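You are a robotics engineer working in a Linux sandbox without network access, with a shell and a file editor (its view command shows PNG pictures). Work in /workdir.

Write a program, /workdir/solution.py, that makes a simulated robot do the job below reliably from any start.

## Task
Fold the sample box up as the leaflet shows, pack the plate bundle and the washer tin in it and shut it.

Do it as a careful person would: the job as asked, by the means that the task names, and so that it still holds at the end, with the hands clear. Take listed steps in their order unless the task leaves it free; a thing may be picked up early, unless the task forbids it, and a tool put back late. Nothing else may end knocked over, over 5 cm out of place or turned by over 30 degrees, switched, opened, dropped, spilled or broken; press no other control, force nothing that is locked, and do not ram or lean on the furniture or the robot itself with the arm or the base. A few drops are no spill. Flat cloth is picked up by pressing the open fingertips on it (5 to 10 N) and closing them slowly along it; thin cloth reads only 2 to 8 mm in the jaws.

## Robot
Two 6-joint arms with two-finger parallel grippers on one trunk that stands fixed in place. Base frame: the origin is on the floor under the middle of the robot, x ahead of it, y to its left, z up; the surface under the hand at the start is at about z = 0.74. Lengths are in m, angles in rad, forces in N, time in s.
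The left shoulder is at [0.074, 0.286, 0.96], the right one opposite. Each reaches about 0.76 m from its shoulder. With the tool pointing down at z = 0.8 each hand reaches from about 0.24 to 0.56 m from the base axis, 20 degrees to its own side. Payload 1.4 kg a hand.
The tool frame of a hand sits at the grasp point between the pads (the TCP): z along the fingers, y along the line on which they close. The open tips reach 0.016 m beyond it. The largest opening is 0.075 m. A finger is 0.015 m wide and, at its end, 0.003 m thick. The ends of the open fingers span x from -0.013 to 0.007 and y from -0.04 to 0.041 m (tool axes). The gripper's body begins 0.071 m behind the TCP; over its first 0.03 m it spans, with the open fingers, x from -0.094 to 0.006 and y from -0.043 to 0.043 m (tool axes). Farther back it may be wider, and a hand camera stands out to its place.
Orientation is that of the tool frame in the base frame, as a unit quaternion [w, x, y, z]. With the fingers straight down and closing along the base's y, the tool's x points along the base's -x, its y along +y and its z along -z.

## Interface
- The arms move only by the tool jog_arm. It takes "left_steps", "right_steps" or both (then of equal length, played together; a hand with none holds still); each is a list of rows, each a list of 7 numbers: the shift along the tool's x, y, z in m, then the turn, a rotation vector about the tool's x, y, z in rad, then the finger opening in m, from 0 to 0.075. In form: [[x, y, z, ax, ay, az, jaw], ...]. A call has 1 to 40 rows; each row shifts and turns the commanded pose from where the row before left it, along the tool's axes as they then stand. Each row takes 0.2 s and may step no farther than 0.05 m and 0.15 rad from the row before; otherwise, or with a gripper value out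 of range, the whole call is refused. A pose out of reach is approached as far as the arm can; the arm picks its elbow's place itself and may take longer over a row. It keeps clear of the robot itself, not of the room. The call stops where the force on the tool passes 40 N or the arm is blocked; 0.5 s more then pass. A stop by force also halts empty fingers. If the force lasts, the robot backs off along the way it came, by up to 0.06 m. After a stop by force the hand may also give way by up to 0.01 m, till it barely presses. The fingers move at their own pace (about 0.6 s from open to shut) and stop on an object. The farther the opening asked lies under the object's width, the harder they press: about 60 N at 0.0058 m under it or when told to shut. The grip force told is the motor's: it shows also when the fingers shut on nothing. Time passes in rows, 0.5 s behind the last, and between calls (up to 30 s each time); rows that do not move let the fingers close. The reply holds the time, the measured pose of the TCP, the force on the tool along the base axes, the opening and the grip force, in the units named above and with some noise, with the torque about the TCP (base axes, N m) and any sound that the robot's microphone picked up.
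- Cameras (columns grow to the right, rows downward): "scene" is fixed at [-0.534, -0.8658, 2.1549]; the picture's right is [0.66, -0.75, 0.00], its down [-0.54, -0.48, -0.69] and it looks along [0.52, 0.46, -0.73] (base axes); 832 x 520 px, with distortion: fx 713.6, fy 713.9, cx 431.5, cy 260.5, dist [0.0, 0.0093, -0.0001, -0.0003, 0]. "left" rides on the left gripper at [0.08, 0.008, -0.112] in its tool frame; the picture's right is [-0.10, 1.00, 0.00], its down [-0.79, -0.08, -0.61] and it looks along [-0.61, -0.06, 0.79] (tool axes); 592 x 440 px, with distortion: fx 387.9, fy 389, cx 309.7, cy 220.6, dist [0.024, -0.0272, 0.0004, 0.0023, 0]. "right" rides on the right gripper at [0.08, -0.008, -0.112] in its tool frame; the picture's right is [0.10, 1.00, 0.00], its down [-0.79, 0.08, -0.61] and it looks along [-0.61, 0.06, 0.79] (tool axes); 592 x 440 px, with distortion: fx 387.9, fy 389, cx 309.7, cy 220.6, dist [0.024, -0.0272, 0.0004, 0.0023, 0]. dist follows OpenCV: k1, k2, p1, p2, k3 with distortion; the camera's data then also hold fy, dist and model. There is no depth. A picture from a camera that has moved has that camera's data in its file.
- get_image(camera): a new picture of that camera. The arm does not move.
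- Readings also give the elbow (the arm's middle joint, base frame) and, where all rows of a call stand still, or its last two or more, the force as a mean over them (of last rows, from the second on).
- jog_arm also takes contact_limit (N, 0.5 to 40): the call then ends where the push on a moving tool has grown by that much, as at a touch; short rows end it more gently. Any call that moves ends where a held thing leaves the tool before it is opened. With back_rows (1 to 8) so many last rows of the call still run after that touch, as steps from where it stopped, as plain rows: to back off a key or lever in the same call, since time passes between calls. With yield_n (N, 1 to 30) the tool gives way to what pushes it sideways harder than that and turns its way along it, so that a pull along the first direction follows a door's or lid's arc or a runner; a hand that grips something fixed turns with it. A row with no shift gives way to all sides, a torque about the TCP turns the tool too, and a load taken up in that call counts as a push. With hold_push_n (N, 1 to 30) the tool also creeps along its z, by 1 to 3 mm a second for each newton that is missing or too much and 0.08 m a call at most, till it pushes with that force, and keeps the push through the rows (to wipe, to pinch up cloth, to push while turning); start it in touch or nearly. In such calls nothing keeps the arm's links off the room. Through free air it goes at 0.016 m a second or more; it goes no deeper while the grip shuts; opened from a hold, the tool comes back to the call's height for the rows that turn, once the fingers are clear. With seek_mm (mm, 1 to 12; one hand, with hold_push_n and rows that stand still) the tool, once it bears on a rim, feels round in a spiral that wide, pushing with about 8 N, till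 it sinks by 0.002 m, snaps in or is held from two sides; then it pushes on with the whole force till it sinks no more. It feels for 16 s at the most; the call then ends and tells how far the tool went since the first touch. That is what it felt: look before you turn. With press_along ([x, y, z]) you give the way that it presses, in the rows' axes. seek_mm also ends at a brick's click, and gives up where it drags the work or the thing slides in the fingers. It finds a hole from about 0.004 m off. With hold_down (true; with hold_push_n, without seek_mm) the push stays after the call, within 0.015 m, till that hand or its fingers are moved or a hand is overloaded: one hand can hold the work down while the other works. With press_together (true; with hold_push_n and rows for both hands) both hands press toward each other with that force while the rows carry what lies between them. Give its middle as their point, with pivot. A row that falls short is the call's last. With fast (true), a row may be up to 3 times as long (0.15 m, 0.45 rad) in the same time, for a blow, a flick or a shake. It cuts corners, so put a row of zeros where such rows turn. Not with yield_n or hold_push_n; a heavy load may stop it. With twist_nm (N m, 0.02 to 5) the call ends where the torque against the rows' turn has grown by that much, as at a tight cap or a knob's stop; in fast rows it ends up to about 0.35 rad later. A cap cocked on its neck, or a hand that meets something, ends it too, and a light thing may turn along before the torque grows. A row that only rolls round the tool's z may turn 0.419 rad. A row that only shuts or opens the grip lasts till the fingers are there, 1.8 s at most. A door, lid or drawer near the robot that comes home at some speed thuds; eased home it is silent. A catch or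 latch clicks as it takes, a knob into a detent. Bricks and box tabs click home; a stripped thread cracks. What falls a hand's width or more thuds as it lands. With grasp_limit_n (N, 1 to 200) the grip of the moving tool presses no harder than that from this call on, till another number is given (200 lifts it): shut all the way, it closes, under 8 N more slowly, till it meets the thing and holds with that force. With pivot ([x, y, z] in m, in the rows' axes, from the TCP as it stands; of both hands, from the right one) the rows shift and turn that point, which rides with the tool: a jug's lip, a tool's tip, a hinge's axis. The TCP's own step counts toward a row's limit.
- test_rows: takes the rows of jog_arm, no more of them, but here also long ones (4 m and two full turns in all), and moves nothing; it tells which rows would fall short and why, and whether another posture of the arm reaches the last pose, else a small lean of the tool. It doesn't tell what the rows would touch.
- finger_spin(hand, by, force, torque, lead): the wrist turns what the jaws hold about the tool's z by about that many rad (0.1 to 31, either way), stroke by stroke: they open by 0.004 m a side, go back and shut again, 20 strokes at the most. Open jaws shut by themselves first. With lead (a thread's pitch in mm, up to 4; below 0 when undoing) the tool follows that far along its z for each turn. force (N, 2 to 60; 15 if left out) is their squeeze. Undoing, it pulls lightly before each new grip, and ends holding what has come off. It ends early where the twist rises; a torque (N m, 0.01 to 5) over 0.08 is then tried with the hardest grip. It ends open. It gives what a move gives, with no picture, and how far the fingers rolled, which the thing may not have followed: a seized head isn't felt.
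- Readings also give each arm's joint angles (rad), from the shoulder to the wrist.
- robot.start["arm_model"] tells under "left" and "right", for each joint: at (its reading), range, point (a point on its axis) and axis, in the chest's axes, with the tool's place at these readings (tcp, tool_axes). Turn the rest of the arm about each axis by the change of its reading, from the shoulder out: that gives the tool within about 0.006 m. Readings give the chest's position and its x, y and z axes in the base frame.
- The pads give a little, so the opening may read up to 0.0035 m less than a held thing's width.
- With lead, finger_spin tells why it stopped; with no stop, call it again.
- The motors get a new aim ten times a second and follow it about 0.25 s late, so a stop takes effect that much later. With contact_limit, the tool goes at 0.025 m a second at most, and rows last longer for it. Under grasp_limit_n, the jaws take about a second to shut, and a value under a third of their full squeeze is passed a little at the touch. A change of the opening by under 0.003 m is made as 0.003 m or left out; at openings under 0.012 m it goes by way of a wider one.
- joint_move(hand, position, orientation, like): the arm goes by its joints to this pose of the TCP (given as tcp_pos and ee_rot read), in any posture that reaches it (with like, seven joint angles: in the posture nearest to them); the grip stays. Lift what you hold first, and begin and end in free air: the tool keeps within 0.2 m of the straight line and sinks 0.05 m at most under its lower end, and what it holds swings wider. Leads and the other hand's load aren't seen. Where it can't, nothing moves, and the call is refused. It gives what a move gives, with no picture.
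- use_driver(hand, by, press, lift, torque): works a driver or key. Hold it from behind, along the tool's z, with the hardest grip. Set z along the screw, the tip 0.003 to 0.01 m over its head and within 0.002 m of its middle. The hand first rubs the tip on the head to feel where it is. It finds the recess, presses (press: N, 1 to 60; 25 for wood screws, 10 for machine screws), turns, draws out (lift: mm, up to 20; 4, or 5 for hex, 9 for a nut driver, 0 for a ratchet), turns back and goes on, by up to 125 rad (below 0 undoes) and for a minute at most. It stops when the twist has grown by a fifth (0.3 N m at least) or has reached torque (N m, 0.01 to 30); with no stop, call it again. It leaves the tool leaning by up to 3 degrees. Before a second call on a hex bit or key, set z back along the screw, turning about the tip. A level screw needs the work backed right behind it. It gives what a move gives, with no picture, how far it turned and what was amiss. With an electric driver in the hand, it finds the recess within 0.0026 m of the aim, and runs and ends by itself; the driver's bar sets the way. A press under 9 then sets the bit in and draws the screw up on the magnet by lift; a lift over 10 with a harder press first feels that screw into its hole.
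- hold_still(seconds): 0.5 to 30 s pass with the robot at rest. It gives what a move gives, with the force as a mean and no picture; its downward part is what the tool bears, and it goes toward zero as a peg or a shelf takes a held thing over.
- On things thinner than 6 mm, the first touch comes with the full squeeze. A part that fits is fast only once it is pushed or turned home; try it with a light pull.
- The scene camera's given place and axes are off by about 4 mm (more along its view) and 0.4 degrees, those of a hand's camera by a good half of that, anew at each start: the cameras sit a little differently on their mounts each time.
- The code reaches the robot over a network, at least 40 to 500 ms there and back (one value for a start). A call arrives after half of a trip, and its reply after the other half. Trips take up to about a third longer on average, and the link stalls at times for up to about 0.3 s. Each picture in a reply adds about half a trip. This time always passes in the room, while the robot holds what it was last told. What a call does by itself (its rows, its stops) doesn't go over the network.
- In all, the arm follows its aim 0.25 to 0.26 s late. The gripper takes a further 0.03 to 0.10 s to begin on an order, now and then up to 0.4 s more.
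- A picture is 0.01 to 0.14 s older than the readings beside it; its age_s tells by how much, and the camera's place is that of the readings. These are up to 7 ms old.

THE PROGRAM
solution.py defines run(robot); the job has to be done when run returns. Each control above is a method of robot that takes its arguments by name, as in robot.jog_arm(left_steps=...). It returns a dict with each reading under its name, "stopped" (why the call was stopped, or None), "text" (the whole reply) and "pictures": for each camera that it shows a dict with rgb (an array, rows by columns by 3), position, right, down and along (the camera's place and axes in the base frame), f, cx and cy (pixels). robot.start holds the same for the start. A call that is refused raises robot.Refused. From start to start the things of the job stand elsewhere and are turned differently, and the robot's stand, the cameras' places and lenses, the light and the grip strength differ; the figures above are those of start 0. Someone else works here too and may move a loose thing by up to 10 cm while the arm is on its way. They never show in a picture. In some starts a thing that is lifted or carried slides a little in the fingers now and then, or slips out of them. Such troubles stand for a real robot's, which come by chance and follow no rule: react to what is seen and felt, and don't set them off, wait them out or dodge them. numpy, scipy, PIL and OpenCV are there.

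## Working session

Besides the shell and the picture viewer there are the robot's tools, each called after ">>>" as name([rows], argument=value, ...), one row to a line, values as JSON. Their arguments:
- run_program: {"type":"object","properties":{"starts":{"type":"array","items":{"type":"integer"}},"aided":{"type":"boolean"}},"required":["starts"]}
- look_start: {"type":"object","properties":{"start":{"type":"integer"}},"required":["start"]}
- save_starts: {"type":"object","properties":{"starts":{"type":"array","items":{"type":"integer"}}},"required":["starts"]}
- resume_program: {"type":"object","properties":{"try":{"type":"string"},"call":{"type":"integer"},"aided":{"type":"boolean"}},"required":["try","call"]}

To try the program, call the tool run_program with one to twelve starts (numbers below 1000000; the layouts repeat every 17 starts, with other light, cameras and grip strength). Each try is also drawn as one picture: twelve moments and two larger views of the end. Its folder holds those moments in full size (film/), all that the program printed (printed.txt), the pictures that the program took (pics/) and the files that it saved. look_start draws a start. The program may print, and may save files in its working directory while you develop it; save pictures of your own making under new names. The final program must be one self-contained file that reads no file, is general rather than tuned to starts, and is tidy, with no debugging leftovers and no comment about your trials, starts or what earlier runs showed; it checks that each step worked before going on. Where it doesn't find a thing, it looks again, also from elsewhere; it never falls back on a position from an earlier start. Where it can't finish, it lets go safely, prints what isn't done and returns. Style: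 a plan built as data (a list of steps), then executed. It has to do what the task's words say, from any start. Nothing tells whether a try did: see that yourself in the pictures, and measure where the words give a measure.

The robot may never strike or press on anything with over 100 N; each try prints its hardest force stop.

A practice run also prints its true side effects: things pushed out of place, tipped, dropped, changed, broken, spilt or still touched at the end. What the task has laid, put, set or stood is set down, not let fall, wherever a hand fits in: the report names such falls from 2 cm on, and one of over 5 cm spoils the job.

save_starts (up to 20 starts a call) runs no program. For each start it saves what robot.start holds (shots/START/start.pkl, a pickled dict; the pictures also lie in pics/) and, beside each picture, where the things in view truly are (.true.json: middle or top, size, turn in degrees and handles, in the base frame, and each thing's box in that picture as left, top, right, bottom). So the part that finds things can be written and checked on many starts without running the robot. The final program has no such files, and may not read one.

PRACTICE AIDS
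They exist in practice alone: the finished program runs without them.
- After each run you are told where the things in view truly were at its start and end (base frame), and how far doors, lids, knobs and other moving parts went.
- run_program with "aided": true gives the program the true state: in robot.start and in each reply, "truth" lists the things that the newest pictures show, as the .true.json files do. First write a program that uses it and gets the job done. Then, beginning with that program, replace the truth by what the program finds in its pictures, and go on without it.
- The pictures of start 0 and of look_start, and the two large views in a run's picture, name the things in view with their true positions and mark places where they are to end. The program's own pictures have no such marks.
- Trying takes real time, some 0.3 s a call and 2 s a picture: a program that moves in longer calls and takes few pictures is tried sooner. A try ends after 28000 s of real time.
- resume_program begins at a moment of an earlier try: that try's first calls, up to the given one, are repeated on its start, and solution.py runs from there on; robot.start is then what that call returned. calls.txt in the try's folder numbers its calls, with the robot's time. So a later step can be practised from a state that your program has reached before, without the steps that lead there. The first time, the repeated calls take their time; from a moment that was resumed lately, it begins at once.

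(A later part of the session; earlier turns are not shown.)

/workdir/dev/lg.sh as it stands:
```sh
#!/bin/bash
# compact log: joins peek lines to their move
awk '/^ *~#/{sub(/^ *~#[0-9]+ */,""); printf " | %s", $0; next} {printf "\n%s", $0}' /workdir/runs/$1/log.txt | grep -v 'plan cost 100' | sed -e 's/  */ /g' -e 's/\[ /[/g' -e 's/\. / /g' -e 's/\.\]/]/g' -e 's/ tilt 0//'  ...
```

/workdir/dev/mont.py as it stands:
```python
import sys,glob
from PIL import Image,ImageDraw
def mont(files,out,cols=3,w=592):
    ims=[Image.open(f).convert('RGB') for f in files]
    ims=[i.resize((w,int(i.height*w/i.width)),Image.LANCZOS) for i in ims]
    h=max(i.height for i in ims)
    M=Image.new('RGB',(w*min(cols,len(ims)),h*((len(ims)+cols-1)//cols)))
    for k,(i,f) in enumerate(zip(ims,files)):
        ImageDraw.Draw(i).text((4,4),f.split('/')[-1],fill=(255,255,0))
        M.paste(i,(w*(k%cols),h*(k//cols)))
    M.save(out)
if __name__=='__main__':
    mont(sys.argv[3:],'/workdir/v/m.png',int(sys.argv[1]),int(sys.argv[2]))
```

View /workdir/v/m.png

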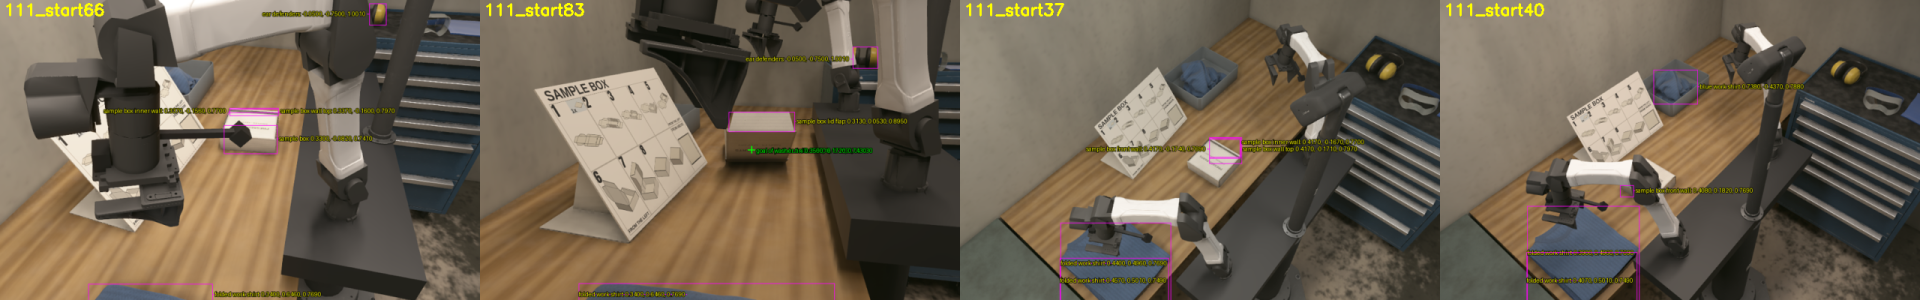

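```bash
cd /workdir; W=190 dev/lg.sh 111_start83 | sed -n '/#714 2256s/,$p' | cut -c1-230 | head -60; ls runs/111_start83/pics | tail -12; cat src/08_eyes.py | sed -n 1,245p
```

```text
 #714 2256s cpu621 base [334.1 -79.6 2.9] err None tilt None
 bw 33 lid -4 flap 76 nw 101 nbe 85 fw 85 fbe 87
 plan cost 0.8 option 0 of 1 {'l': ([-0.1, 0.02, -1.0], [0.98, -0.2, -0.1]), 'r': ([0.0, 0.72, -0.7], [0.87, 0.35, 0.36])} at [334.1 -79.6] 1.0s
 fit #716 l 63/87 [-0.7 -2 0 ] 0.1s
 fit #717 r 51/80 [1.4 1.3 0.1] 0.1s
 #719 l aim [25 -37.9 118.2] miss [-6 5.2 -2.6] F [1.6 4.1 -0.9] w0.0
 #719 r aim [-20 -109.4 92.6] miss [1.9 -0.4 -1.1] F [-0.9 -0.2 -0.5] w0.0
 fit #721 l 70/118 [6.3 -5.7 -1.4] 0.1s
 fit #722 r 66/98 [0.4 0.2 -1.1] 0.1s
 fit #721 l 65/145 [0 0 0] 0.1s
 fit #722 r 41/68 [-0.5 5.6 -1 ] 0.1s
 fit #724 l 47/109 [0 0 0] 0.0s
 fit #725 r 38/78 [0 0 0] 0.0s
 fit #721 l 65/127 [0 0 0] 0.1s
 fit #722 r 61/112 [0 0 0] 0.1s
 fit #724 l 50/82 [-7.1 23.7 -0.4] 0.1s
 fit #725 r 37/68 [0 0 0] 0.0s
 fit #727 l 16/40 [0 0 0] 0.0s
 fit #728 r 76/99 [-0 1.2 -0.1] 0.0s
 #728 2304s cpu644 base [350.7 -173.6 10.5] err None tilt None
 bw 90 lid 90 flap 87 nw 90 nbe 89 fw 92 fbe 102
END None 2318s
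786_left.json
786_left.png
787_right.json
787_right.png
789_left.json
789_left.png
790_right.json
790_right.png
792_left.json
792_left.png
793_right.json
793_right.png


# ---------------------------------------------------------------- looking
# Views are given as for the left hand: the way from the thing to the camera, the distance, and the tool's lean and cant.

SEARCHES = [{h: (np.array([x, y * SIDE[h], TABLE]), (azimuth, 0.42, 0, 0)) for h in SIDE}
            for x, y, azimuth in ((0.37, 0.3, 3.6), (0.38, 0.08, 1.9), (0.3, 0.28, 1.9), (0.52, 0.25, 2.6), (0.32, 0.12, 3.0), (0.42, 0.46, 3.6))]
CALIBRATIONS = [(1.6, 0.3, 0.45, 0.0), (1.3, 0.33, -0.3, 0.1), (2.9, 0.3, 0.1, 0.4), (4.6, 0.3, 0.4, 0.0)]
WATCHES = grid(np.arange(0.9, 4.7, 0.4), (0.28, 0.37), (-0.25, 0.05, 0.35), [0])
WATCHING_JAW = 0.012
EITHER_WAY = ['base', 'back wall']


def carried_by(names, lies_on='base'):
    """The panels that move when these creases bend."""
    if lies_on in names:
        return carried_by(set(names) - {lies_on}) + [name for name in PANELS if name not in carried_by([lies_on])]
    names = list(names)
    for name in CREASES:
        if PANELS[name].parent in names:
            names.append(name)
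    return names


def groups(names):
    """Creases that give way together go by one name."""
    heads = {'front wall' if name in FRONT else 'back wall' if name == 'lid' else name for name in names}
    return [name for name in CREASES if name in heads]


def angle_choices(group):
    """The angles that the creases of a group may have."""
    if group == 'front wall':
        wall, top, share = grid(np.arange(0, 95, 7.5), np.arange(0, 95, 15), (0.15, 0.6, 1)).T
        return dict(zip(FRONT, np.unique([wall, top, top * share], axis=1)))
    if group == 'back wall':
        return dict(zip(('back wall', 'lid'), grid(np.arange(0, 95, 3.0), np.arange(0, 100, 6.0)).T))
    return {group: np.arange(-45 if group.endswith(' ear') else -6, 135, 3.0)}


def likeliest_shape(views, expected, order, one_by_one):
    """Finds groups of creases in turn among all the angles they may have, if one by one at first without those to come.
    Gives the score, the angles, and the least margin by which a group beat all that are unlike it."""
    angles, margins, score = {}, {}, 0.0
    for number, group in enumerate(order * min(len(order), 2)):
        choices = angle_choices(group)
        scores = shape_scores(views, {**expected, **angles}, choices, carried_by(order[number + 1:] * one_by_one))
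        scores -= sum(1.5 * np.minimum(np.abs(a - expected[name]) / 30, 1) for name, a in {**angles, **choices}.items())
        score, best = scores.max(), {name: a[scores.argmax()] for name, a in choices.items()}
        margins[group] = score - scores[sum(np.abs(a - best[name]) for name, a in choices.items()) > 14 * len(best)].max()
        angles.update(best)
    return score, angles, min(margins.values(), default=np.inf)


def item_view(place):
    return {'left' if place[1] > 0 else 'right': (np.r_[place[:2], TABLE], (2.4, 0.33, 0.3, 0))}


def fits(fit, share):
    return fit is not None and fit.found.sum() >= max(20, share * fit.shown.sum())


class Eyes:
    """Keeps the belief and the map up with what the hands' cameras see."""

    def __init__(self, rig, planner):
        self.rig, self.belief, self.planner, self.room = rig, rig.belief, planner, planner.room
        self.white, self.blind = {}, {h: Blind(rig.robot.start['pictures'][h], self.belief.lens(h), WATCHING_JAW) for h in SIDE}

    def sight(self, hand):
        picture = self.rig.robot.get_image(camera=hand)['pictures'][hand]
        if hand not in self.white:
            self.white[hand] = white_of(picture)
        hiding = self.planner.resting(OTHER[hand])
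        if self.rig.carrying == hand:
            hiding = np.vstack([hiding, placed(self.rig.tool(hand), row_of_balls([-0.016, 0, 0.01], [0.016, 0, 0.01], 0.025, 0.025, 3))])
        return Sight(self.belief, hand, picture, self.white[hand], self.rig.opening(hand), hiding)

    def visit(self, views):
        """Takes a picture for each of {hand: (point, view)}."""
        aims = {}
        for hand, view in views.items():
            aims[hand] = self.planner.viewpoint(hand, *view, aims.get(OTHER[hand]))
        self.planner.travel(aims)
        return [self.sight(hand) for hand in views]

    def box_ends(self):
        """The end of the box that is each hand's."""
        lid = apply(panel_poses(self.belief.shape)['lid'], [0, 0.21, 0])
        return dict(zip(SIDE, sorted(apply(self.belief.box(), np.array([[0, -0.05, 0.01], lid * [1, 0.9, 0.6]])), key=lambda p: -p[1])))

    def watch(self, names, known):
        """Takes the two pictures that add most to what is known of each panel, above all of these."""
        belief, aims, poses = self.belief, {}, panel_poses(self.belief.shape)
        weights = np.where(np.isin(list(PANELS), carried_by(names, belief.lies_on)), 2.0, 0.6) + 5 * np.isin(list(PANELS), names)
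        middle = np.mean([apply(poses[name], np.r_[PANELS[name].outline.mean(0), 0]) for name in names or ['base']], 0)
        for hand, end in sorted(self.box_ends().items(), key=lambda pair: np.linalg.norm(pair[1] - apply(belief.box(), middle))):
            targets = np.repeat([end, apply(belief.box(), middle)], len(WATCHES), 0)
            T, q, cost = self.planner.viewpoints(hand, targets, np.tile(WATCHES, (2, 1)), WATCHING_JAW, aims.get(OTHER[hand]))
            cost += 0.3 * np.linalg.norm(q - self.rig.q[hand], axis=1)
            free = np.argsort(cost)[:80]
            gains = telling_edges(self.blind[hand], inv(T[free] @ belief.lens(hand)) @ belief.box(), belief.shape)
            best = (cost[free] + np.exp(-(known + gains) / 8) @ weights).argmin()
            aims[hand] = Aim(T[free[best]], WATCHING_JAW) if cost[free[best]] < IMPOSSIBLE else PARK[hand]
            known += gains[best]
        self.planner.travel(aims)
        return [self.sight(hand) for hand in aims]

    def fit(self, sight, unsure=()):
        self.belief.move_on(sight.hand, sight.q)
        return fit_box(sight, carried_by(unsure, self.belief.lies_on))

    def register(self, sight, share=0.55):
        """Learns from a picture, if the box's edges in it fit."""
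        fit = self.fit(sight)
        if fits(fit, share):
            self.belief.learn(self.belief.difference(sight.hand, sight.q, fit.view, fit.creases), fit.information)
        return fit

    def agreement(self, sights, strictness=1):
        """Learns from the pictures; gives the edge points found in them less so many times those missed."""
        return sum((1 + strictness) * fit.found.sum() - strictness * fit.shown.sum() for fit in map(self.register, sights) if fit)

    def likeliest(self, trial, guesses):
        """Tries each guess from the present belief. Gives what the trial gave for the best one, and the belief that it left."""
        before, outcomes = deepcopy(vars(self.belief)), []
        for guess in guesses:
            outcomes.append((*trial(guess), deepcopy(vars(self.belief))))
            vars(self.belief).update(deepcopy(before))
        return max(outcomes, key=lambda outcome: outcome[0])

    def find_blank(self, sights):
        """Tries the best match of each picture, either way round, on all the pictures."""
        def trial(guess):
            _, place, first = guess
            self.belief.sense = -np.sign(np.cos(place[2]))
            self.belief.place(place, 0.05, 0.1)
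            return self.agreement(sorted(sights, key=lambda sight: sight is not first), 2),

        pattern = box_pattern(sights[0], inv(sights[0].camera()) @ on_table([0.4, 0.1, np.pi]), 0.014)
        places = grid(np.arange(0.2, 0.6, 0.015), np.arange(-0.3, 0.36, 0.015), np.arange(-1.57, 1.57, 0.07))
        guesses = [(*best_place(sight, pattern, places + turn * Z), sight) for sight in sights for turn in (0, np.pi)]
        score, state = self.likeliest(trial, sorted(guesses, key=lambda guess: -guess[0])[:6])
        if score > 150:
            vars(self.belief).update(state)
        return score > 150

    def spot(self, name, sights, near=None):
        place = spot_item(name, sights, near)
        if place is not None:
            self.room.items[name] = place
        return place is not None

    def survey(self):
        """Finds the blank and the items, maps the table, and learns the arms' errors from views of the blank."""
        sights, found = self.visit(SEARCHES[0]), False
        for views in SEARCHES[1:]:
            sights += self.visit(views)
            for sight in sights[:4] if len(sights) == 4 else ():
                learn_finger_ends(self.belief, sight.hand, sight.picture, self.rig.opening(sight.hand))
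            found = found or self.find_blank(sights)
            if all([self.spot(name, sights) for name in ITEMS]) and found:
                break
        if not found:
            raise Failure('the blank is not to be seen')
        self.room.draw(sights, self.belief.box())
        for view in CALIBRATIONS:
            for sight in self.visit({hand: (end, view) for hand, end in self.box_ends().items()}):
                learn_finger_ends(self.belief, sight.hand, sight.picture, self.rig.opening(sight.hand))
                self.register(sight)
                sights.append(sight)
        for name, place in list(self.room.items.items()):
            sights += self.visit(item_view(place))
            self.spot(name, sights, place)
        self.room.draw(sights, self.belief.box())

    def find_item(self, name):
        """Looks for an item where it was, then all over the table."""
        near = self.room.items.pop(name, None)
        views = [] if near is None else [item_view(near)]
        if not any(self.spot(name, self.visit(view)) for view in views + SEARCHES):
            raise Failure('the %s is not to be seen' % name)

    def follow_box(self, sights, unsure):
        """Takes the box to be elsewhere if its outline shows better there; tells whether it does."""
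        places = np.vstack([self.belief.x[:3], around(self.belief.x[:3], 0.13, 0.008, 0.5, 0.04)])
        scores = sum(sight.match(box_pattern(sight, sight.view(), 0.008, carried_by(unsure, self.belief.lies_on)), places) for sight in sights)
        self.belief.place(places[scores.argmax()], 0.008, 0.03)
        return scores.max() > scores[0] + 0.1

    def scan(self, views, names):
        """Finds creases anew; tells whether they were plain to see."""
        order = groups(names)
        _, angles, margin = max((likeliest_shape(views, self.belief.shape, order, way) for way in (False, True)[:len(order) or 1]), key=lambda b: b[0])
        self.belief.assume(angles)
        return margin > 4

    def amiss(self, views):
        """The creases whose panels do not show where they are believed to be."""
        plainly, seen = np.swapaxes([evidence(sight, view, self.belief.shape) for sight, view in views.items()], 0, 1) * EDGE_CUT
        shown, seen = plainly.sum(0) @ OWNED, (plainly * seen).sum(0) @ OWNED
        return [name for name, should, does in zip(PANELS, shown, seen) if should > 8 and does < 0.35 * should and name in CREASES]

    def make_out(self, sights, unsure, rest, moved):
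        """Fits the box, resting on this panel, to the pictures: first its sure panels, then the unsure creases and any
        that prove amiss. Gives a score, the creases that were in doubt, and whether they were plain to see."""
        self.belief.rests = [rest]
        if moved and not self.follow_box(sights, groups(unsure)):
            return 0, unsure, False
        views = {sight: fit.view for sight in sights for fit in [self.fit(sight, groups(unsure))] if fits(fit, 0.4)}
        if not views:
            return 0, unsure, False
        plain = self.scan(views, unsure)
        amiss = set(self.amiss(views)) - unsure - set(self.belief.fixed)
        if amiss:
            plain = self.scan(views, unsure | amiss)
        return self.agreement(sights), unsure | amiss, plain

    def look(self, unsure=()):
        """Looks at the box with both hands and finds the unsure creases anew, from more sides till they are plain to see."""
        belief = self.belief
        belief.loosen(0.003, 0.02, 0.03)
        before, sights, known = deepcopy(vars(belief)), [], np.zeros(len(PANELS))
        unsure = {*unsure, *belief.rests[1:]} - set(belief.fixed)
        for last in (False, False, True):
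            sights += self.watch(list(unsure), known)
            vars(belief).update(deepcopy(before))
            score, doubted, plain, state = self.likeliest(lambda guess: self.make_out(sights, unsure, *guess), product(belief.rests, (False, True)))
            if score > 15:
                vars(belief).update(state)
                unsure = doubted
                if plain or last:
                    return
        if belief.fixed:
            belief.rests = EITHER_WAY
        raise Failure('the box is not to be made out')

    def glance(self, hand):
        """Makes sure from close by that the box is where it was, and sharpens the aim."""
        self.belief.loosen(0.0005, 0.002)
        sight = self.sight(hand)
        if not fits(self.register(sight, 0.6), 0.5):
            plainly, seen = evidence(sight, sight.view(), self.belief.shape)
            if plainly.sum() > 45 and plainly @ seen < 0.55 * plainly.sum():
                raise Failure('the box is not where it was')
```

```bash
cd /workdir; cd runs/111_start83; tail -16 calls.txt | cut -c1-200; cd ../..; python3 dev/mont.py 4 480 runs/111_start83/pics/{783,784,786,787,789,790,792,793}_*.png 2>&1; ls runs/111_start83/pics | tail -24 | grep png; ls runs/111_start83/film; grep -n "def shutting" -A 32 src/09_strokes.py
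```

```text
714 2257.1 s get_image
715 2262.8 s jog_arm
716 2263.1 s get_image
717 2263.5 s get_image
718 2272.6 s jog_arm
719 2280.3 s jog_arm
720 2285.0 s jog_arm
721 2285.2 s get_image
722 2285.6 s get_image
723 2292.9 s jog_arm
724 2293.2 s get_image
725 2293.6 s get_image
726 2303.5 s jog_arm
727 2303.7 s get_image
728 2304.1 s get_image
729 2317.7 s jog_arm
Traceback (most recent call last):
  File "/workdir/dev/mont.py", line 13, in <module>
    mont(sys.argv[3:],'/workdir/v/m.png',int(sys.argv[1]),int(sys.argv[2]))
    ~~~~^^^^^^^^^^^^^^^^^^^^^^^^^^^^^^^^^^^^^^^^^^^^^^^^^^^^^^^^^^^^^^^^^^^
  File "/workdir/dev/mont.py", line 4, in mont
    ims=[Image.open(f).convert('RGB') for f in files]
         ~~~~~~~~~~^^^
FileNotFoundError: [Errno 2] No such file or directory: 'runs/111_start83/pics/783_*.png'
773_left.png
775_right.png
778_right.png
779_left.png
781_left.png
782_right.png
786_left.png
787_right.png
789_left.png
790_right.png
792_left.png
793_right.png
00_0s.png
01_59s.png
02_115s.png
03_169s.png
04_294s.png
05_479s.png
06_789s.png
07_1063s.png
08_1319s.png
09_1546s.png
10_1912s.png
11_2318s.png
275:def shutting(shape):
276-    """One hand leads the lid down while the other pushes the flap in behind the front wall."""
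277-    def flap_key(angle, flap, push, away=0.0):
278-        bent = {**lid_at(shape, angle), 'flap': flap}
279-        return Key(on_panel(bent, 'flap', -0.02, 0.031, -0.0035 - away), 0.0, push * panel_ways(bent, 'flap')[1], NONE, NONE, bent, 0.008)
280-
281-    loose = max(shape['flap'], 58)
282-    steps = [(135, loose, 0, 0.045), (150, loose, 0, 0.025), (150, loose, 0, 0.003), (152, 85, 2), (154, 106, 4), (159, 106, 4), (164, 106, 4), (167, 106, 4)]
283-    start = min(shape['back wall'] + shape['lid'], 122)
284-    lid = [lid_key(shape, angle) for angle in np.linspace(start, 124, 2 + int((124 - start) / 11))]
285-    behind = lid[0]._replace(point=lid[0].point + 0.02 * Y)
286-    lid, flap = [above(behind, 0.08), above(behind, 0)] + lid, [flap_key(*step) for step in steps]
287-    flap = [flap[0]._replace(shape=key.shape, step=0.02) for key in lid] + flap
288-    lid += [lid_key(shape, step[0]) for step in steps] + [lid_key(shape, *step) for step in ((169, 2), (175, 2.5), (180, 3), (180, 5), (180, 0))]
289-    lid.append(above(lid[-1], 0.06))
290-    away = [flap[-1]._replace(point=flap[-1].point + shift, force=NONE) for shift in ([0, -0.02, 0.012], [0, -0.04, 0.03])]
291-    flap += [away[min(i, 1)]._replace(shape={**key.shape, 'flap': 90}) for i, key in enumerate(lid[len(flap):])]
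292-    slopes, swings, rolls = grid((0.7, 0.8, 0.9), np.arange(-2, 3) * 0.25, np.arange(12) * np.pi / 6).T[..., None]
293-    pokes = frame(np.sin(slopes) * (rot(swings * Z) @ Y) - np.cos(slopes) * Z, Z) @ rot(rolls * Z)
294-    return (Stroke([key._replace(shape=other.shape) for key, other in zip(lid, flap)], *stances(Y, swivels=(-0.2, 0, 0.2)), ('lid', 'flap')),
295-            Stroke(flap, pokes, ((slopes - 0.8) ** 2 + 0.5 * swings ** 2)[:, 0], ('base',)))
296-
297-
298-def drag_keys(start, end, force):
299-    """Fingers that press down at one key take what is under them along to another, by their friction."""
300-    way = unit(end.point - start.point)
301-    start, end = start._replace(force=-force * Z), end._replace(point=end.point + 0.003 * way, force=-force * Z, step=0.008)
302-    pull = force * (0.55 * way - Z)
303-    return landing(start) + [start._replace(force=pull), end._replace(force=pull), end, above(end, 0.004), above(end, 0.07)]
304-
305-
306-def dragging(shape, move, spot):
307-    """Slides the box by a flat panel; move is its new pose in its own frame."""
```

View /workdir/v/m.png

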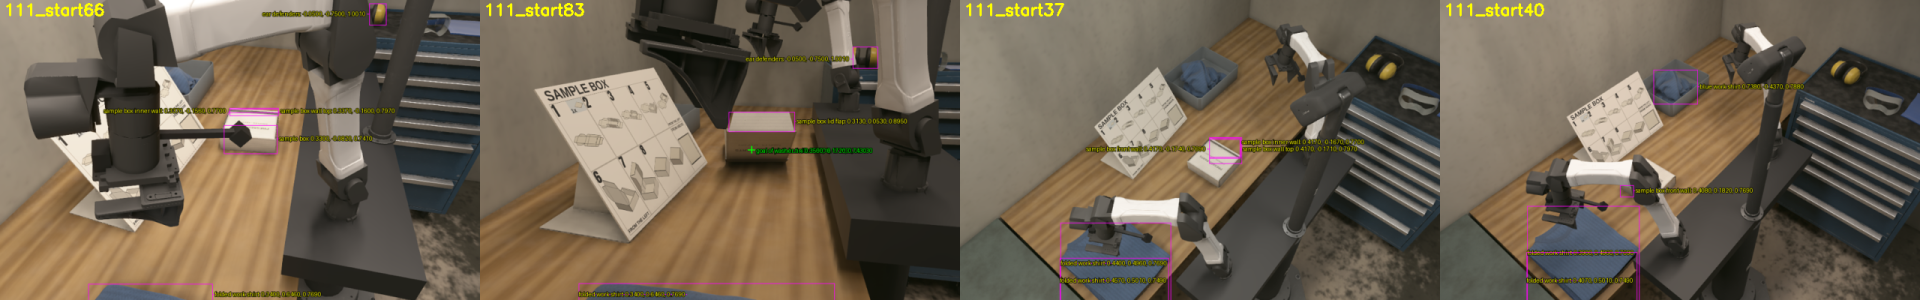

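```bash
cd /workdir; python3 dev/mont.py 4 480 runs/111_start83/pics/{778,779,781,782,786,787,789,790,792,793}_*.png runs/111_start83/film/11_2318s.png; grep -A3 -B1 "#71[89]" runs/111_start83/log.txt | cut -c1-250 | head -20
```

```text
    fit #717 r 51/80 [1.4 1.3 0.1] 0.1s
      #719 l aim [ 25.  -37.9 118.2] miss [-6.   5.2 -2.6] F [ 1.6  4.1 -0.9] w0.0
      #719 r aim [ -20.  -109.4   92.6] miss [ 1.9 -0.4 -1.1] F [-0.9 -0.2 -0.5] w0.0
    fit #721 l 70/118 [ 6.3 -5.7 -1.4] 0.1s
    fit #722 r 66/98 [ 0.4  0.2 -1.1] 0.1s
    fit #721 l 65/145 [0. 0. 0.] 0.1s
```

View /workdir/v/m.png

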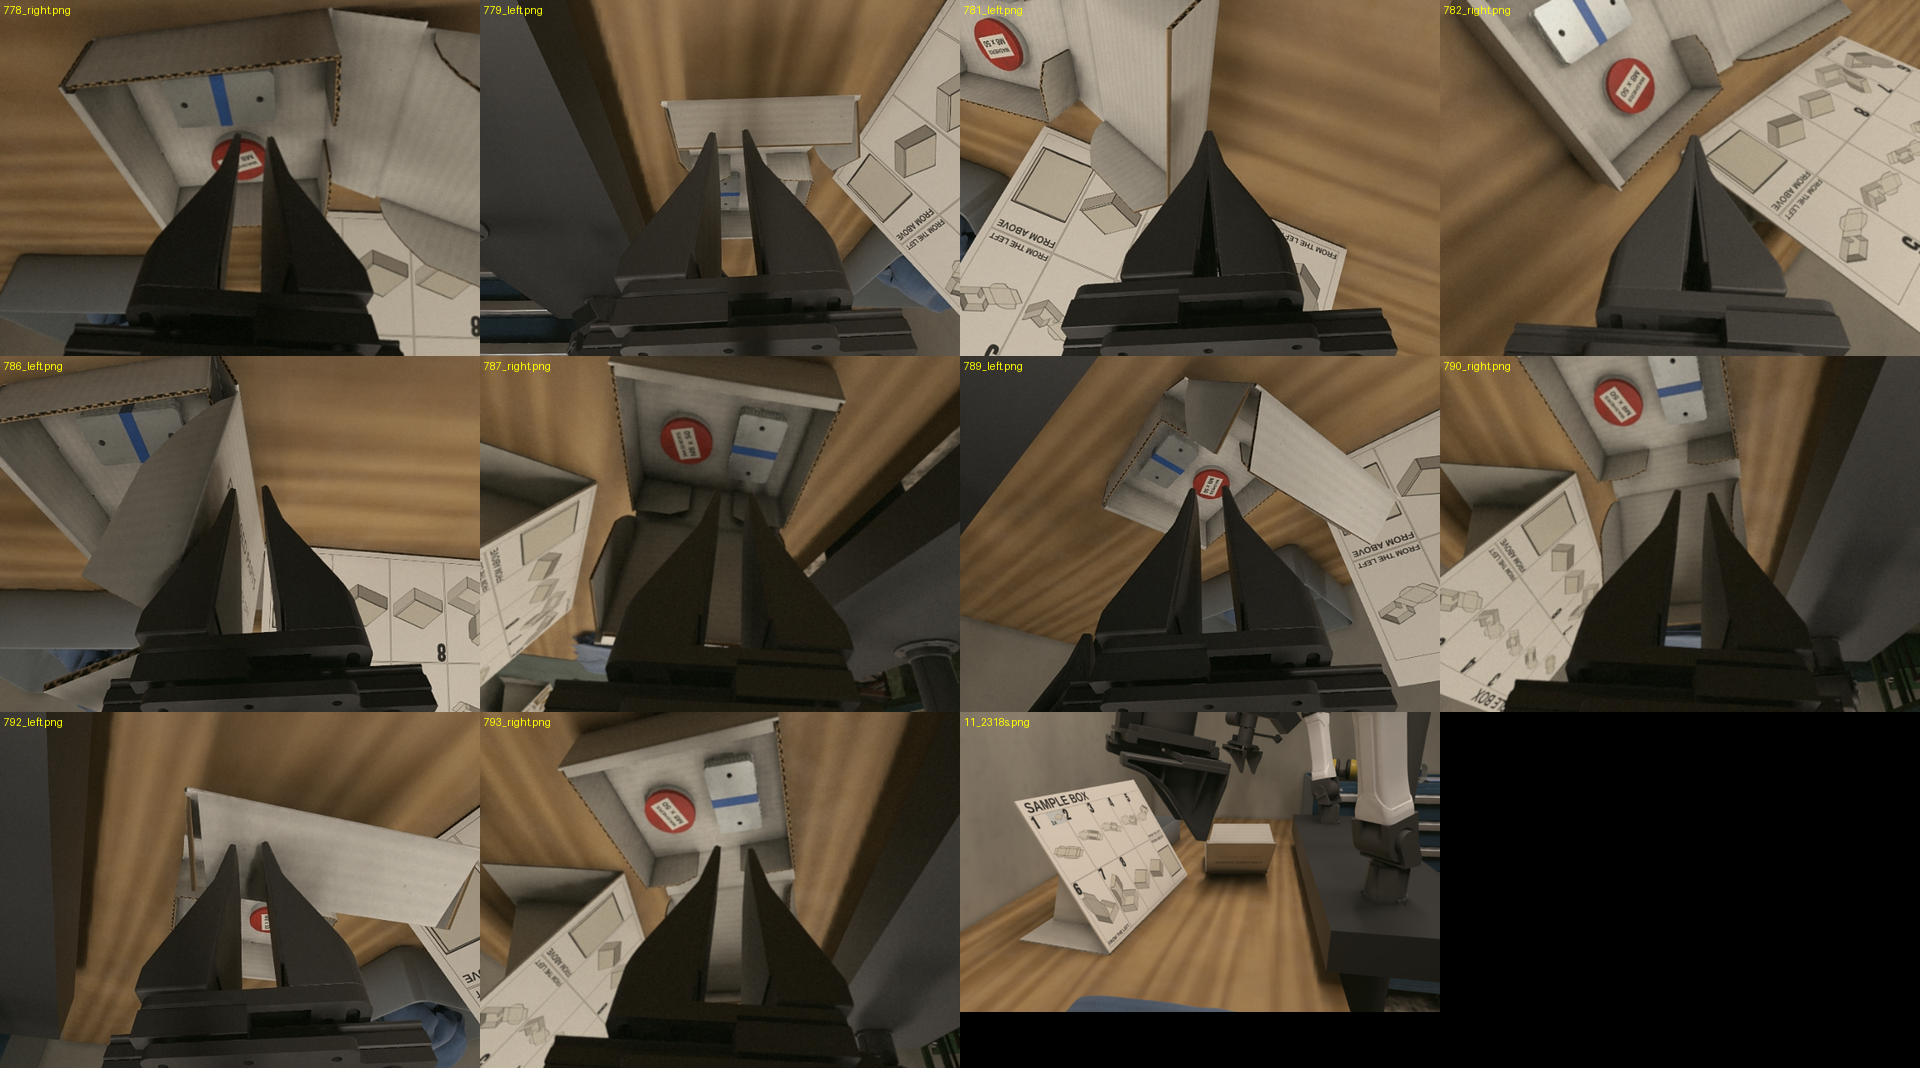

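```bash
cd /workdir; cat src/03_card.py | sed -n 1,116p; sed -n 1,235p src/05_sight.py
```

```text
# ---------------------------------------------------------------- the box
# Its frame has the origin in the middle of the base, y toward the lid and x toward the robot.

CARD = 0.003
Panel = namedtuple('Panel', 'parent hinge out outline')


def flat_blank():
    """Each panel with a point of its crease, the way from there to its far edge, and its outline (drawn in mm)."""
    def both(half):
        return half + [(-x, y) for x, y in half[::-1]]

    drawn = {'base': (None, (0, 0), (0, 1), both([(86.5, -81.6), (86.5, 81.6)])),
             'front wall': ('base', (0, -81.6), (0, -1), both([(87.5, -81.6), (87.5, -136.7)])),
             'wall top': ('front wall', (0, -136.7), (0, -1), both([(86, -136.7), (84.6, -143.3)])),
             'inner wall': ('wall top', (0, -143.3), (0, -1), both([(84.6, -143.3), (81.3, -198.2), (65, -198.2),
                                                                    (62.5, -201.5), (33.5, -201.5), (31, -198.2)])),
             'back wall': ('base', (0, 81.6), (0, 1), both([(83.3, 81.6), (83.3, 136.6)])),
             'lid': ('back wall', (0, 136.6), (0, 1), both([(83.3, 136.6), (83.3, 289.6)])),
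             'flap': ('lid', (0, 289.6), (0, 1), both([(77.5, 289.6), (66, 336)]))}
    side = [(86.5, -78.2), (141.8, -78.2), (141.8, 78.2), (86.5, 78.2)]
    wing = [(82.2, 143.5), (90, 145), (98, 150.5), (108, 159), (116, 170), (129.5, 194), (129.5, 265), (82.2, 282.5)]
    ear = [(89.5, 78.2), (89.5, 138.3), (131, 138.3), (140.3, 119.5), (140.3, 78.2)]
    for s, which in ((1, 'near'), (-1, 'far')):
        drawn[which + ' side'] = 'base', (86.5 * s, 0), (s, 0), np.multiply(side, (s, 1))
        drawn[which + ' wing'] = 'lid', (82.2 * s, 213), (s, 0), np.multiply(wing, (s, 1))
        for e, end in ((-1, 'front'), (1, 'back')):
            drawn['%s %s ear' % (which, end)] = which + ' side', (114.9 * s, 78.2 * e), (0, e), np.multiply(ear, (s, e))
    return {name: Panel(parent, np.r_[np.array(hinge) / 1000, CARD / 2], np.r_[out, 0.0], np.array(outline) / 1000)
            for name, (parent, hinge, out, outline) in drawn.items()}


PANELS = flat_blank()
CREASES = list(PANELS)[1:]
FRONT = ('front wall', 'wall top', 'inner wall')
SIDES = ('far side', 'near side')
TRAY = FRONT + SIDES + ('near front ear', 'far front ear')


def crease_axis(name):
    return np.cross(PANELS[name].out, Z)


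def width(name):
    panel = PANELS[name]
    return 0.057 if name == 'inner wall' else ((panel.outline - panel.hinge[:2]) @ panel.out[:2]).max()


def bending(name, degrees):
    R = rot(np.radians(degrees)[..., None] * crease_axis(name))
    return pose(R, PANELS[name].hinge - R @ PANELS[name].hinge)


def panel_poses(shape):
    """For each panel, what carries its points from the flat blank to the box folded by {crease: degrees}. The panel
    named under 'held' stays where it lay, unless all is carried on by a pose under 'moved'."""
    poses = {'base': np.eye(4)}
    for name in CREASES:
        poses[name] = poses[PANELS[name].parent] @ bending(name, shape[name])
    back = shape.get('moved', np.eye(4)) @ inv(poses[shape['held']])
    return {name: back @ T for name, T in poses.items()}


def stacked_poses(shape):
    return np.stack(np.broadcast_arrays(*panel_poses(shape).values()), -3)


def panel_blocks(box, shape):
    blocks = []
    for name, T in panel_poses(shape).items():
        low, high = PANELS[name].outline.min(0), PANELS[name].outline.max(0)
        blocks.append((box @ T @ pose(p=np.r_[(low + high) / 2, CARD / 2]), np.r_[(high - low) / 2, CARD / 2]))
    return blocks


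def blank_drawing():
    """The flat blank at 0.5 mm a cell, each panel filled with its number."""
    drawing = np.full((1400, 1400), -1, np.int32)
    for number, panel in enumerate(PANELS.values()):
        cv2.fillPoly(drawing, [np.round(panel.outline * 2000 + 700).astype(np.int32)], number)
    return drawing


DRAWING = blank_drawing()


def panel_at(points):
    cells = np.clip(points[..., :2] * 2000 + 700.5, 0, 1399).astype(int)
    return DRAWING[cells[..., 1], cells[..., 0]]


def outline_points(step):
    """Points along all panels' outlines: where, which way is out, whose they are, and which panel lies beyond (-1 for none)."""
    found = []
    for number, panel in enumerate(PANELS.values()):
        corners, following = panel.outline, np.roll(panel.outline, -1, 0)
        sense = np.sign((corners[:, 0] * following[:, 1] - corners[:, 1] * following[:, 0]).sum())
        for a, b in zip(corners, following):
            count = int(np.linalg.norm(b - a) / step)
            out = sense * np.cross(np.r_[unit(b - a), 0], Z)
            found += [(np.r_[a + (b - a) * (i + 0.5) / count, CARD / 2], out, number) for i in range(count)]
    points, outs, owners = (np.array(column) for column in zip(*found))
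    return points, outs, owners, panel_at(points + 0.001 * outs)


EDGE, EDGE_OUT, EDGE_OWNER, EDGE_BEYOND = outline_points(0.007)
EDGE_CUT, EDGE_CREASE = EDGE_BEYOND < 0, np.maximum(EDGE_OWNER, EDGE_BEYOND) - 1
OWNED = np.eye(len(PANELS))[EDGE_OWNER]
EDGE_LEVER = ((EDGE - OWNED @ [panel.hinge for panel in PANELS.values()]) * (OWNED @ [panel.out for panel in PANELS.values()])).sum(-1)


def box_outline(shape):
    """The outline points of the folded box, in its frame."""
    return (stacked_poses(shape)[EDGE_OWNER] @ np.c_[EDGE, np.ones(len(EDGE))][..., None])[:, :3, 0]


# ---------------------------------------------------------------- pictures

def project(picture, P):
    """The pixels of points given in the camera's frame."""
    z = np.maximum(P[..., 2], 1e-3)
    x, y = np.clip(P[..., 0] / z, -1.3, 1.3), np.clip(P[..., 1] / z, -1.3, 1.3)
    k1, k2, p1, p2, k3 = picture.get('dist', np.zeros(5))
    r = x * x + y * y
    g = 1 + r * (k1 + r * (k2 + r * k3))
    return np.stack([picture['f'] * (x * g + 2 * p1 * x * y + p2 * (r + 2 * x * x)) + picture['cx'],
                     picture.get('fy', picture['f']) * (y * g + p1 * (r + 2 * y * y) + 2 * p2 * x * y) + picture['cy']], -1)


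def pick(image, pixels):
    """An image's values at the nearest pixels."""
    cells = (pixels + 0.5).astype(int)
    return image[np.clip(cells[..., 1], 0, image.shape[0] - 1), np.clip(cells[..., 0], 0, image.shape[1] - 1)]


def ramp(value, low, high):
    return np.clip((value - low) / (high - low), 0, 1)


def unhidden(picture, balls, lens, jaw):
    """The pixels that neither these balls (in the camera's frame) hide nor the gripper that carries the camera."""
    free = np.ones(picture['rgb'].shape[:2], np.uint8)
    balls = balls[np.abs(balls[:, :2]).max(1) < 1.3 * balls[:, 2] - 0.03]
    for ball, pixel in zip(balls, project(picture, balls[:, :3])):
        radius = picture['f'] * (ball[3] + 0.004) * np.linalg.norm(ball[:3]) / ball[2] ** 2
        cv2.circle(free, (int(pixel[0]), int(pixel[1])), int(radius), 0, -1)
    finger = np.vstack([grid([0.008, -0.01], [-0.001, 0.004], [0.017]), grid([0.008], [-0.001, 0.019], [-0.071]),
                        grid([-0.09], [-0.001, 0.017], [-0.062]), [0.008, 0.016, -0.045]]) + Y * jaw / 2
    for part in (finger, finger * [1, -1, 1], grid([0.008, -0.09], [-0.056, 0.056], [-0.069, -0.09])):
        cv2.fillConvexPoly(free, cv2.convexHull(project(picture, apply(inv(lens), part)).astype(np.int32)), 0)
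    free = cv2.erode(free, np.ones((13, 13), np.uint8))
    free[:3] = free[-3:] = free[:, :3] = free[:, -3:] = 0
    return free > 0


def white_of(picture):
    """The colour of the card, as that of a picture's bluest bright pixels."""
    rgb = cv2.blur(picture['rgb'], (5, 5)).reshape(-1, 3)
    return np.median(rgb[rgb.min(1) >= np.percentile(rgb.min(1), 97)], 0)


def oriented_steps(channels, free):
    """For eight directions: how surely a sharp step in brightness or colour that runs across it lies close to each pixel."""
    slopes, maps = [[cv2.Sobel(c, -1, *order, ksize=5, scale=1 / 32) for order in ((1, 0), (0, 1))] for c in channels], []
    for turn in np.arange(8) * np.pi / 8:
        cos, sin, reach = float(np.cos(turn)), float(np.sin(turn)), np.zeros((5, 5), np.uint8)
        cv2.line(reach, (2 - round(2 * cos), 2 - round(2 * sin)), (2 + round(2 * cos), 2 + round(2 * sin)), 1)
        step = np.max([np.abs(du * cos + dv * sin) - 1.5 * np.abs(dv * cos - du * sin) for du, dv in slopes], 0)
        maps.append(ramp(cv2.dilate(step * free, reach), 0.05, 0.16))
    return np.stack(maps, -1)


class Blind:
    """What a hand's camera can see past its fingers, without a picture."""

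    def __init__(self, picture, lens, jaw):
        self.picture, self.free = picture, unhidden(picture, np.zeros((0, 4)), lens, jaw)


class Sight:
    """A hand's picture, with what its colours say: card (+1) or wood (-1), blue, red, and how card-like each pixel is."""

    def __init__(self, belief, hand, picture, white, jaw, hiding):
        self.belief, self.hand, self.picture = belief, hand, picture
        self.q = ik(hand, camera_pose(picture) @ inv(belief.mount[hand]))[0]
        arms = np.vstack([hiding, belief.body(hand, self.q, jaw)[-len(FOREARM) - len(UPPER_ARM):]])
        self.free = unhidden(picture, placed(inv(self.camera()), arms), belief.lens(hand), jaw)
        rgb = cv2.GaussianBlur(picture['rgb'].astype(np.float32), (0, 0), 0.9)
        r, g, b = np.moveaxis(np.log((rgb + 10) / (white + 10)).astype(np.float32), -1, 0)
        red, blue = ramp(r - g, 0.45, 0.7), ramp(b - r, 0.25, 0.5)
        wood = ramp(r - b, 0.3, 0.45) * (1 - red) * ramp(r, -1.2, -1.0)
        card = ramp(np.abs(r - b), 0.35, 0.2) * ramp(g, -1.15, -0.95)
        self.layers = {'plain': (card - wood) * self.free, 'red': red * self.free, 'blue': blue * self.free}
        self.likeness = 0.5 * g - np.abs(r - b)
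        self.steps = oriented_steps([g, r - b], self.free)

    def camera(self):
        return self.belief.camera(self.hand, self.q)

    def view(self):
        return self.belief.view(self.hand, self.q)

    def pixels(self, points):
        return project(self.picture, apply(inv(self.camera()), points))

    def match(self, pattern, places):
        """How well a pattern [(layer, points, weight)] is seen at each of these places (x, y, yaw)."""
        views, scores = (inv(self.camera()) @ on_table(places)).astype(np.float32), np.zeros(len(places))
        for first in range(0, len(places), 2000):
            part = slice(first, first + 2000)
            for layer, points, weight in pattern:
                scores[part] += weight * pick(self.layers[layer], project(self.picture, apply(views[part], points))).sum(1)
        return scores


def best_place(sight, pattern, places):
    scores = sight.match(pattern, places)
    return scores.max(), places[scores.argmax()]


def around(place, reach, step, turn, turn_step):
    shifts = np.arange(-reach, reach + step / 2, step)
    return place + grid(shifts, shifts, np.arange(-turn, turn + turn_step / 2, turn_step))


# ---------------------------------------------------------------- seeing the fingers

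FINGER_END = np.array([0.0057, 0.0021, TIP])


def finger_end(picture, near):
    """The pixel at which a finger ends, close to this one; None against a dark or broken background."""
    u, v = np.round(near).astype(int) - [20, 22]
    patch = cv2.resize(picture['rgb'][v:v + 44, u:u + 40, 0].astype(np.float32), None, fx=4, fy=4, interpolation=cv2.INTER_CUBIC)
    dark, light = np.percentile(patch[-24:], 10), np.percentile(patch[:120], 35)
    count, labels, stats, _ = cv2.connectedComponentsWithStats((patch < (dark + light) / 2).astype(np.uint8))
    if light < dark + 45 or count < 2:
        return None
    blob = 1 + stats[1:, cv2.CC_STAT_AREA].argmax()
    top = stats[blob, cv2.CC_STAT_TOP]
    columns = np.nonzero(labels[top:top + 10] == blob)[1]
    if not 8 < top < 150 or not 12 < np.ptp(columns) < 48:
        return None
    return (np.array([columns.mean(), top]) - 1.5) / 4 + [u, v]


def learn_finger_ends(belief, hand, picture, jaw):
    """Fixes the camera's mount by where it sees the open fingers."""
    for side in (1, -1):
        def predicted(x):
            return project(picture, apply(inv(belief.lens(hand, x)), (FINGER_END + Y * jaw / 2) * [1, side, 1]))
        near, J = slope(predicted, belief.x)
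        found = finger_end(picture, near)
        if found is not None and (found - near) @ np.linalg.solve(J @ belief.P @ J.T + np.eye(2), found - near) < 20:
            belief.learn(lambda x: predicted(x) - found, np.eye(2))


# ---------------------------------------------------------------- seeing the box

Edges = namedtuple('Edges', 'pixels normals shown lone')
Fit = namedtuple('Fit', 'view creases information found shown')


def edge_points(view, shape):
    """The outline points on the faces that a camera sees, and the ways out and along there, in its frame."""
    poses = view[..., None, :, :] @ stacked_poses(shape)
    R, p = poses[..., :3, :3][..., EDGE_OWNER, :, :], poses[..., :3, 3][..., EDGE_OWNER, :]
    points, out, along = ((R @ v[..., None])[..., 0] for v in (EDGE, EDGE_OUT, np.cross(EDGE_OUT, Z)))
    points, normal = points + p, R[..., 2]
    return points - CARD / 2 * normal * np.sign((normal * points).sum(-1, keepdims=True)), out, along, poses


def first_hits(poses, rays, skipped):
    """How deep each ray first meets a panel other than the one with its number in skipped."""
    depth = np.full(rays.shape[:-1], np.inf)
    for number in range(len(PANELS)):
        T = inv(poses[..., number, :, :])
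        ways, eye = rays @ np.swapaxes(T[..., :3, :3], -1, -2), T[..., None, :3, 3]
        t = (CARD / 2 - eye[..., 2]) / np.where(np.abs(ways[..., 2]) < 1e-9, 1e-9, ways[..., 2])
        hit = (panel_at(eye + t[..., None] * ways) == number) & (t > 0) & (skipped != number)
        depth = np.where(hit, np.minimum(depth, t), depth)
    return depth


def box_edges(sight, view, shape):
    """Where the outline points should show as a step from card to something else: to the brown cut face or,
    if lone, to what lies behind the box."""
    points, out, along, poses = edge_points(view, shape)
    pixels, f, depth = project(sight.picture, points), sight.picture['f'], np.maximum(points[..., 2], 1e-3)
    tangent = project(sight.picture, points + 0.001 * along) - pixels
    normals = unit(np.stack([tangent[..., 1], -tangent[..., 0]], -1))
    opening = ((project(sight.picture, points + 0.001 * out) - pixels) * normals).sum(-1)
    normals *= np.sign(opening)[..., None]
    rays, aside = points / depth[..., None], np.concatenate([normals, 0 * depth[..., None]], -1) / f
    inner, outer = (first_hits(poses, rays + k * aside, EDGE_OWNER) for k in (-2, 3))
    brown = EDGE_CUT & (-(out * unit(points)).sum(-1) * CARD * f / depth > 1.5)
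    clear = (depth > 0.04) & (np.abs(opening) > 0.25) & (np.minimum(inner, outer) > depth - 0.002)
    return Edges(pixels, normals, clear & (brown | np.isinf(outer)) & pick(sight.free, pixels), clear & np.isinf(outer))


def telling_edges(sight, views, shape):
    """For each view and panel, how many edge points would show and would tell if its crease were bent a little more."""
    edges, (points, _, _, poses) = box_edges(sight, views, shape), edge_points(views, shape)
    moved = project(sight.picture, points + 0.08 * EDGE_LEVER[:, None] * poses[..., :3, 2][..., EDGE_OWNER, :]) - edges.pixels
    return edges.shown * ramp(np.abs((moved * edges.normals).sum(-1)), -0.5, 2.5) @ OWNED


def steps_along(sight, edges, used, reach):
    """For the used edge points: how far out the strongest step away from card lies, and how strong it is."""
    s = np.arange(-reach - 1.5, reach + 1.51, 0.5)
    pixels = edges.pixels[used, None] + edges.normals[used, None] * s[:, None]
    profile, free = map_coordinates(sight.likeness, [pixels[..., 1], pixels[..., 0]], order=1, mode='nearest'), pick(sight.free, pixels)
    step, s = (profile[:, :-6] - profile[:, 6:]) * (free[:, :-6] & free[:, 6:]), s[3:-3]
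    i, k = np.arange(len(step)), (step * (1 - 0.5 * np.abs(s) / reach)).argmax(1)
    k = np.clip(k, 1, len(s) - 2)
    a, b, c = step[i, k - 1], step[i, k], step[i, k + 1]
    return s[k] + 0.25 * np.clip((a - c) / np.minimum(a - 2 * b + c, -1e-6), -4, 4), b


def sure_edges(unsure):
    return ~np.isin(EDGE_OWNER, [number for number, name in enumerate(PANELS) if name in unsure])


def box_pattern(sight, view, apart, unsure=()):
    """Points just inside and just outside the box's outline as a camera sees it, for Sight.match."""
    shape = sight.belief.shape
    lone = np.flatnonzero(box_edges(sight, view, shape).lone & sure_edges(unsure))[::3]
    points, out = (v[lone] for v in edge_points(view, shape)[:2])
    return [('plain', apply(inv(view), points + k * apart * out) * [sight.belief.sense, 1, 1], -k / max(len(lone), 1) / 2) for k in (-1, 1)]


def fit_box(sight, unsure=()):
    """Fits the camera's view of the box and the creases to the edges in a picture, leaving out the unsure panels."""
    belief = sight.belief
    view, creases, spread = sight.view(), belief.creases, belief.spread(sight.hand, sight.q)
    prior, change = np.linalg.inv(2 * spread), np.zeros(len(spread))
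    doubt = np.sqrt(spread[0, 0] + spread[1, 1] + 0.04 * spread[5, 5])

    def state(d):
        return view @ small(d[..., :6]), dict(zip(CREASES, np.degrees(creases + d[..., 6:]).T), held=belief.lies_on)

    if doubt > 0.008:
        places = around(belief.x[:3], min(2.5 * doubt, 0.06), 0.005, min(2.5 * np.sqrt(spread[5, 5]), 0.2), 0.025)
        change[:6] = as_vector(inv(belief.box()) @ belief.box(best_place(sight, box_pattern(sight, view, 0.008, unsure), places)[1]))
    first = np.clip(2 * doubt * sight.picture['f'] / np.linalg.norm(view[:3, 3]), 8, 16)
    for reach in (first, first, 6, 5, 3, 3):
        edges = box_edges(sight, *state(change))
        shown = edges.shown & sure_edges(unsure)
        misses, strength = steps_along(sight, edges, shown, reach)
```

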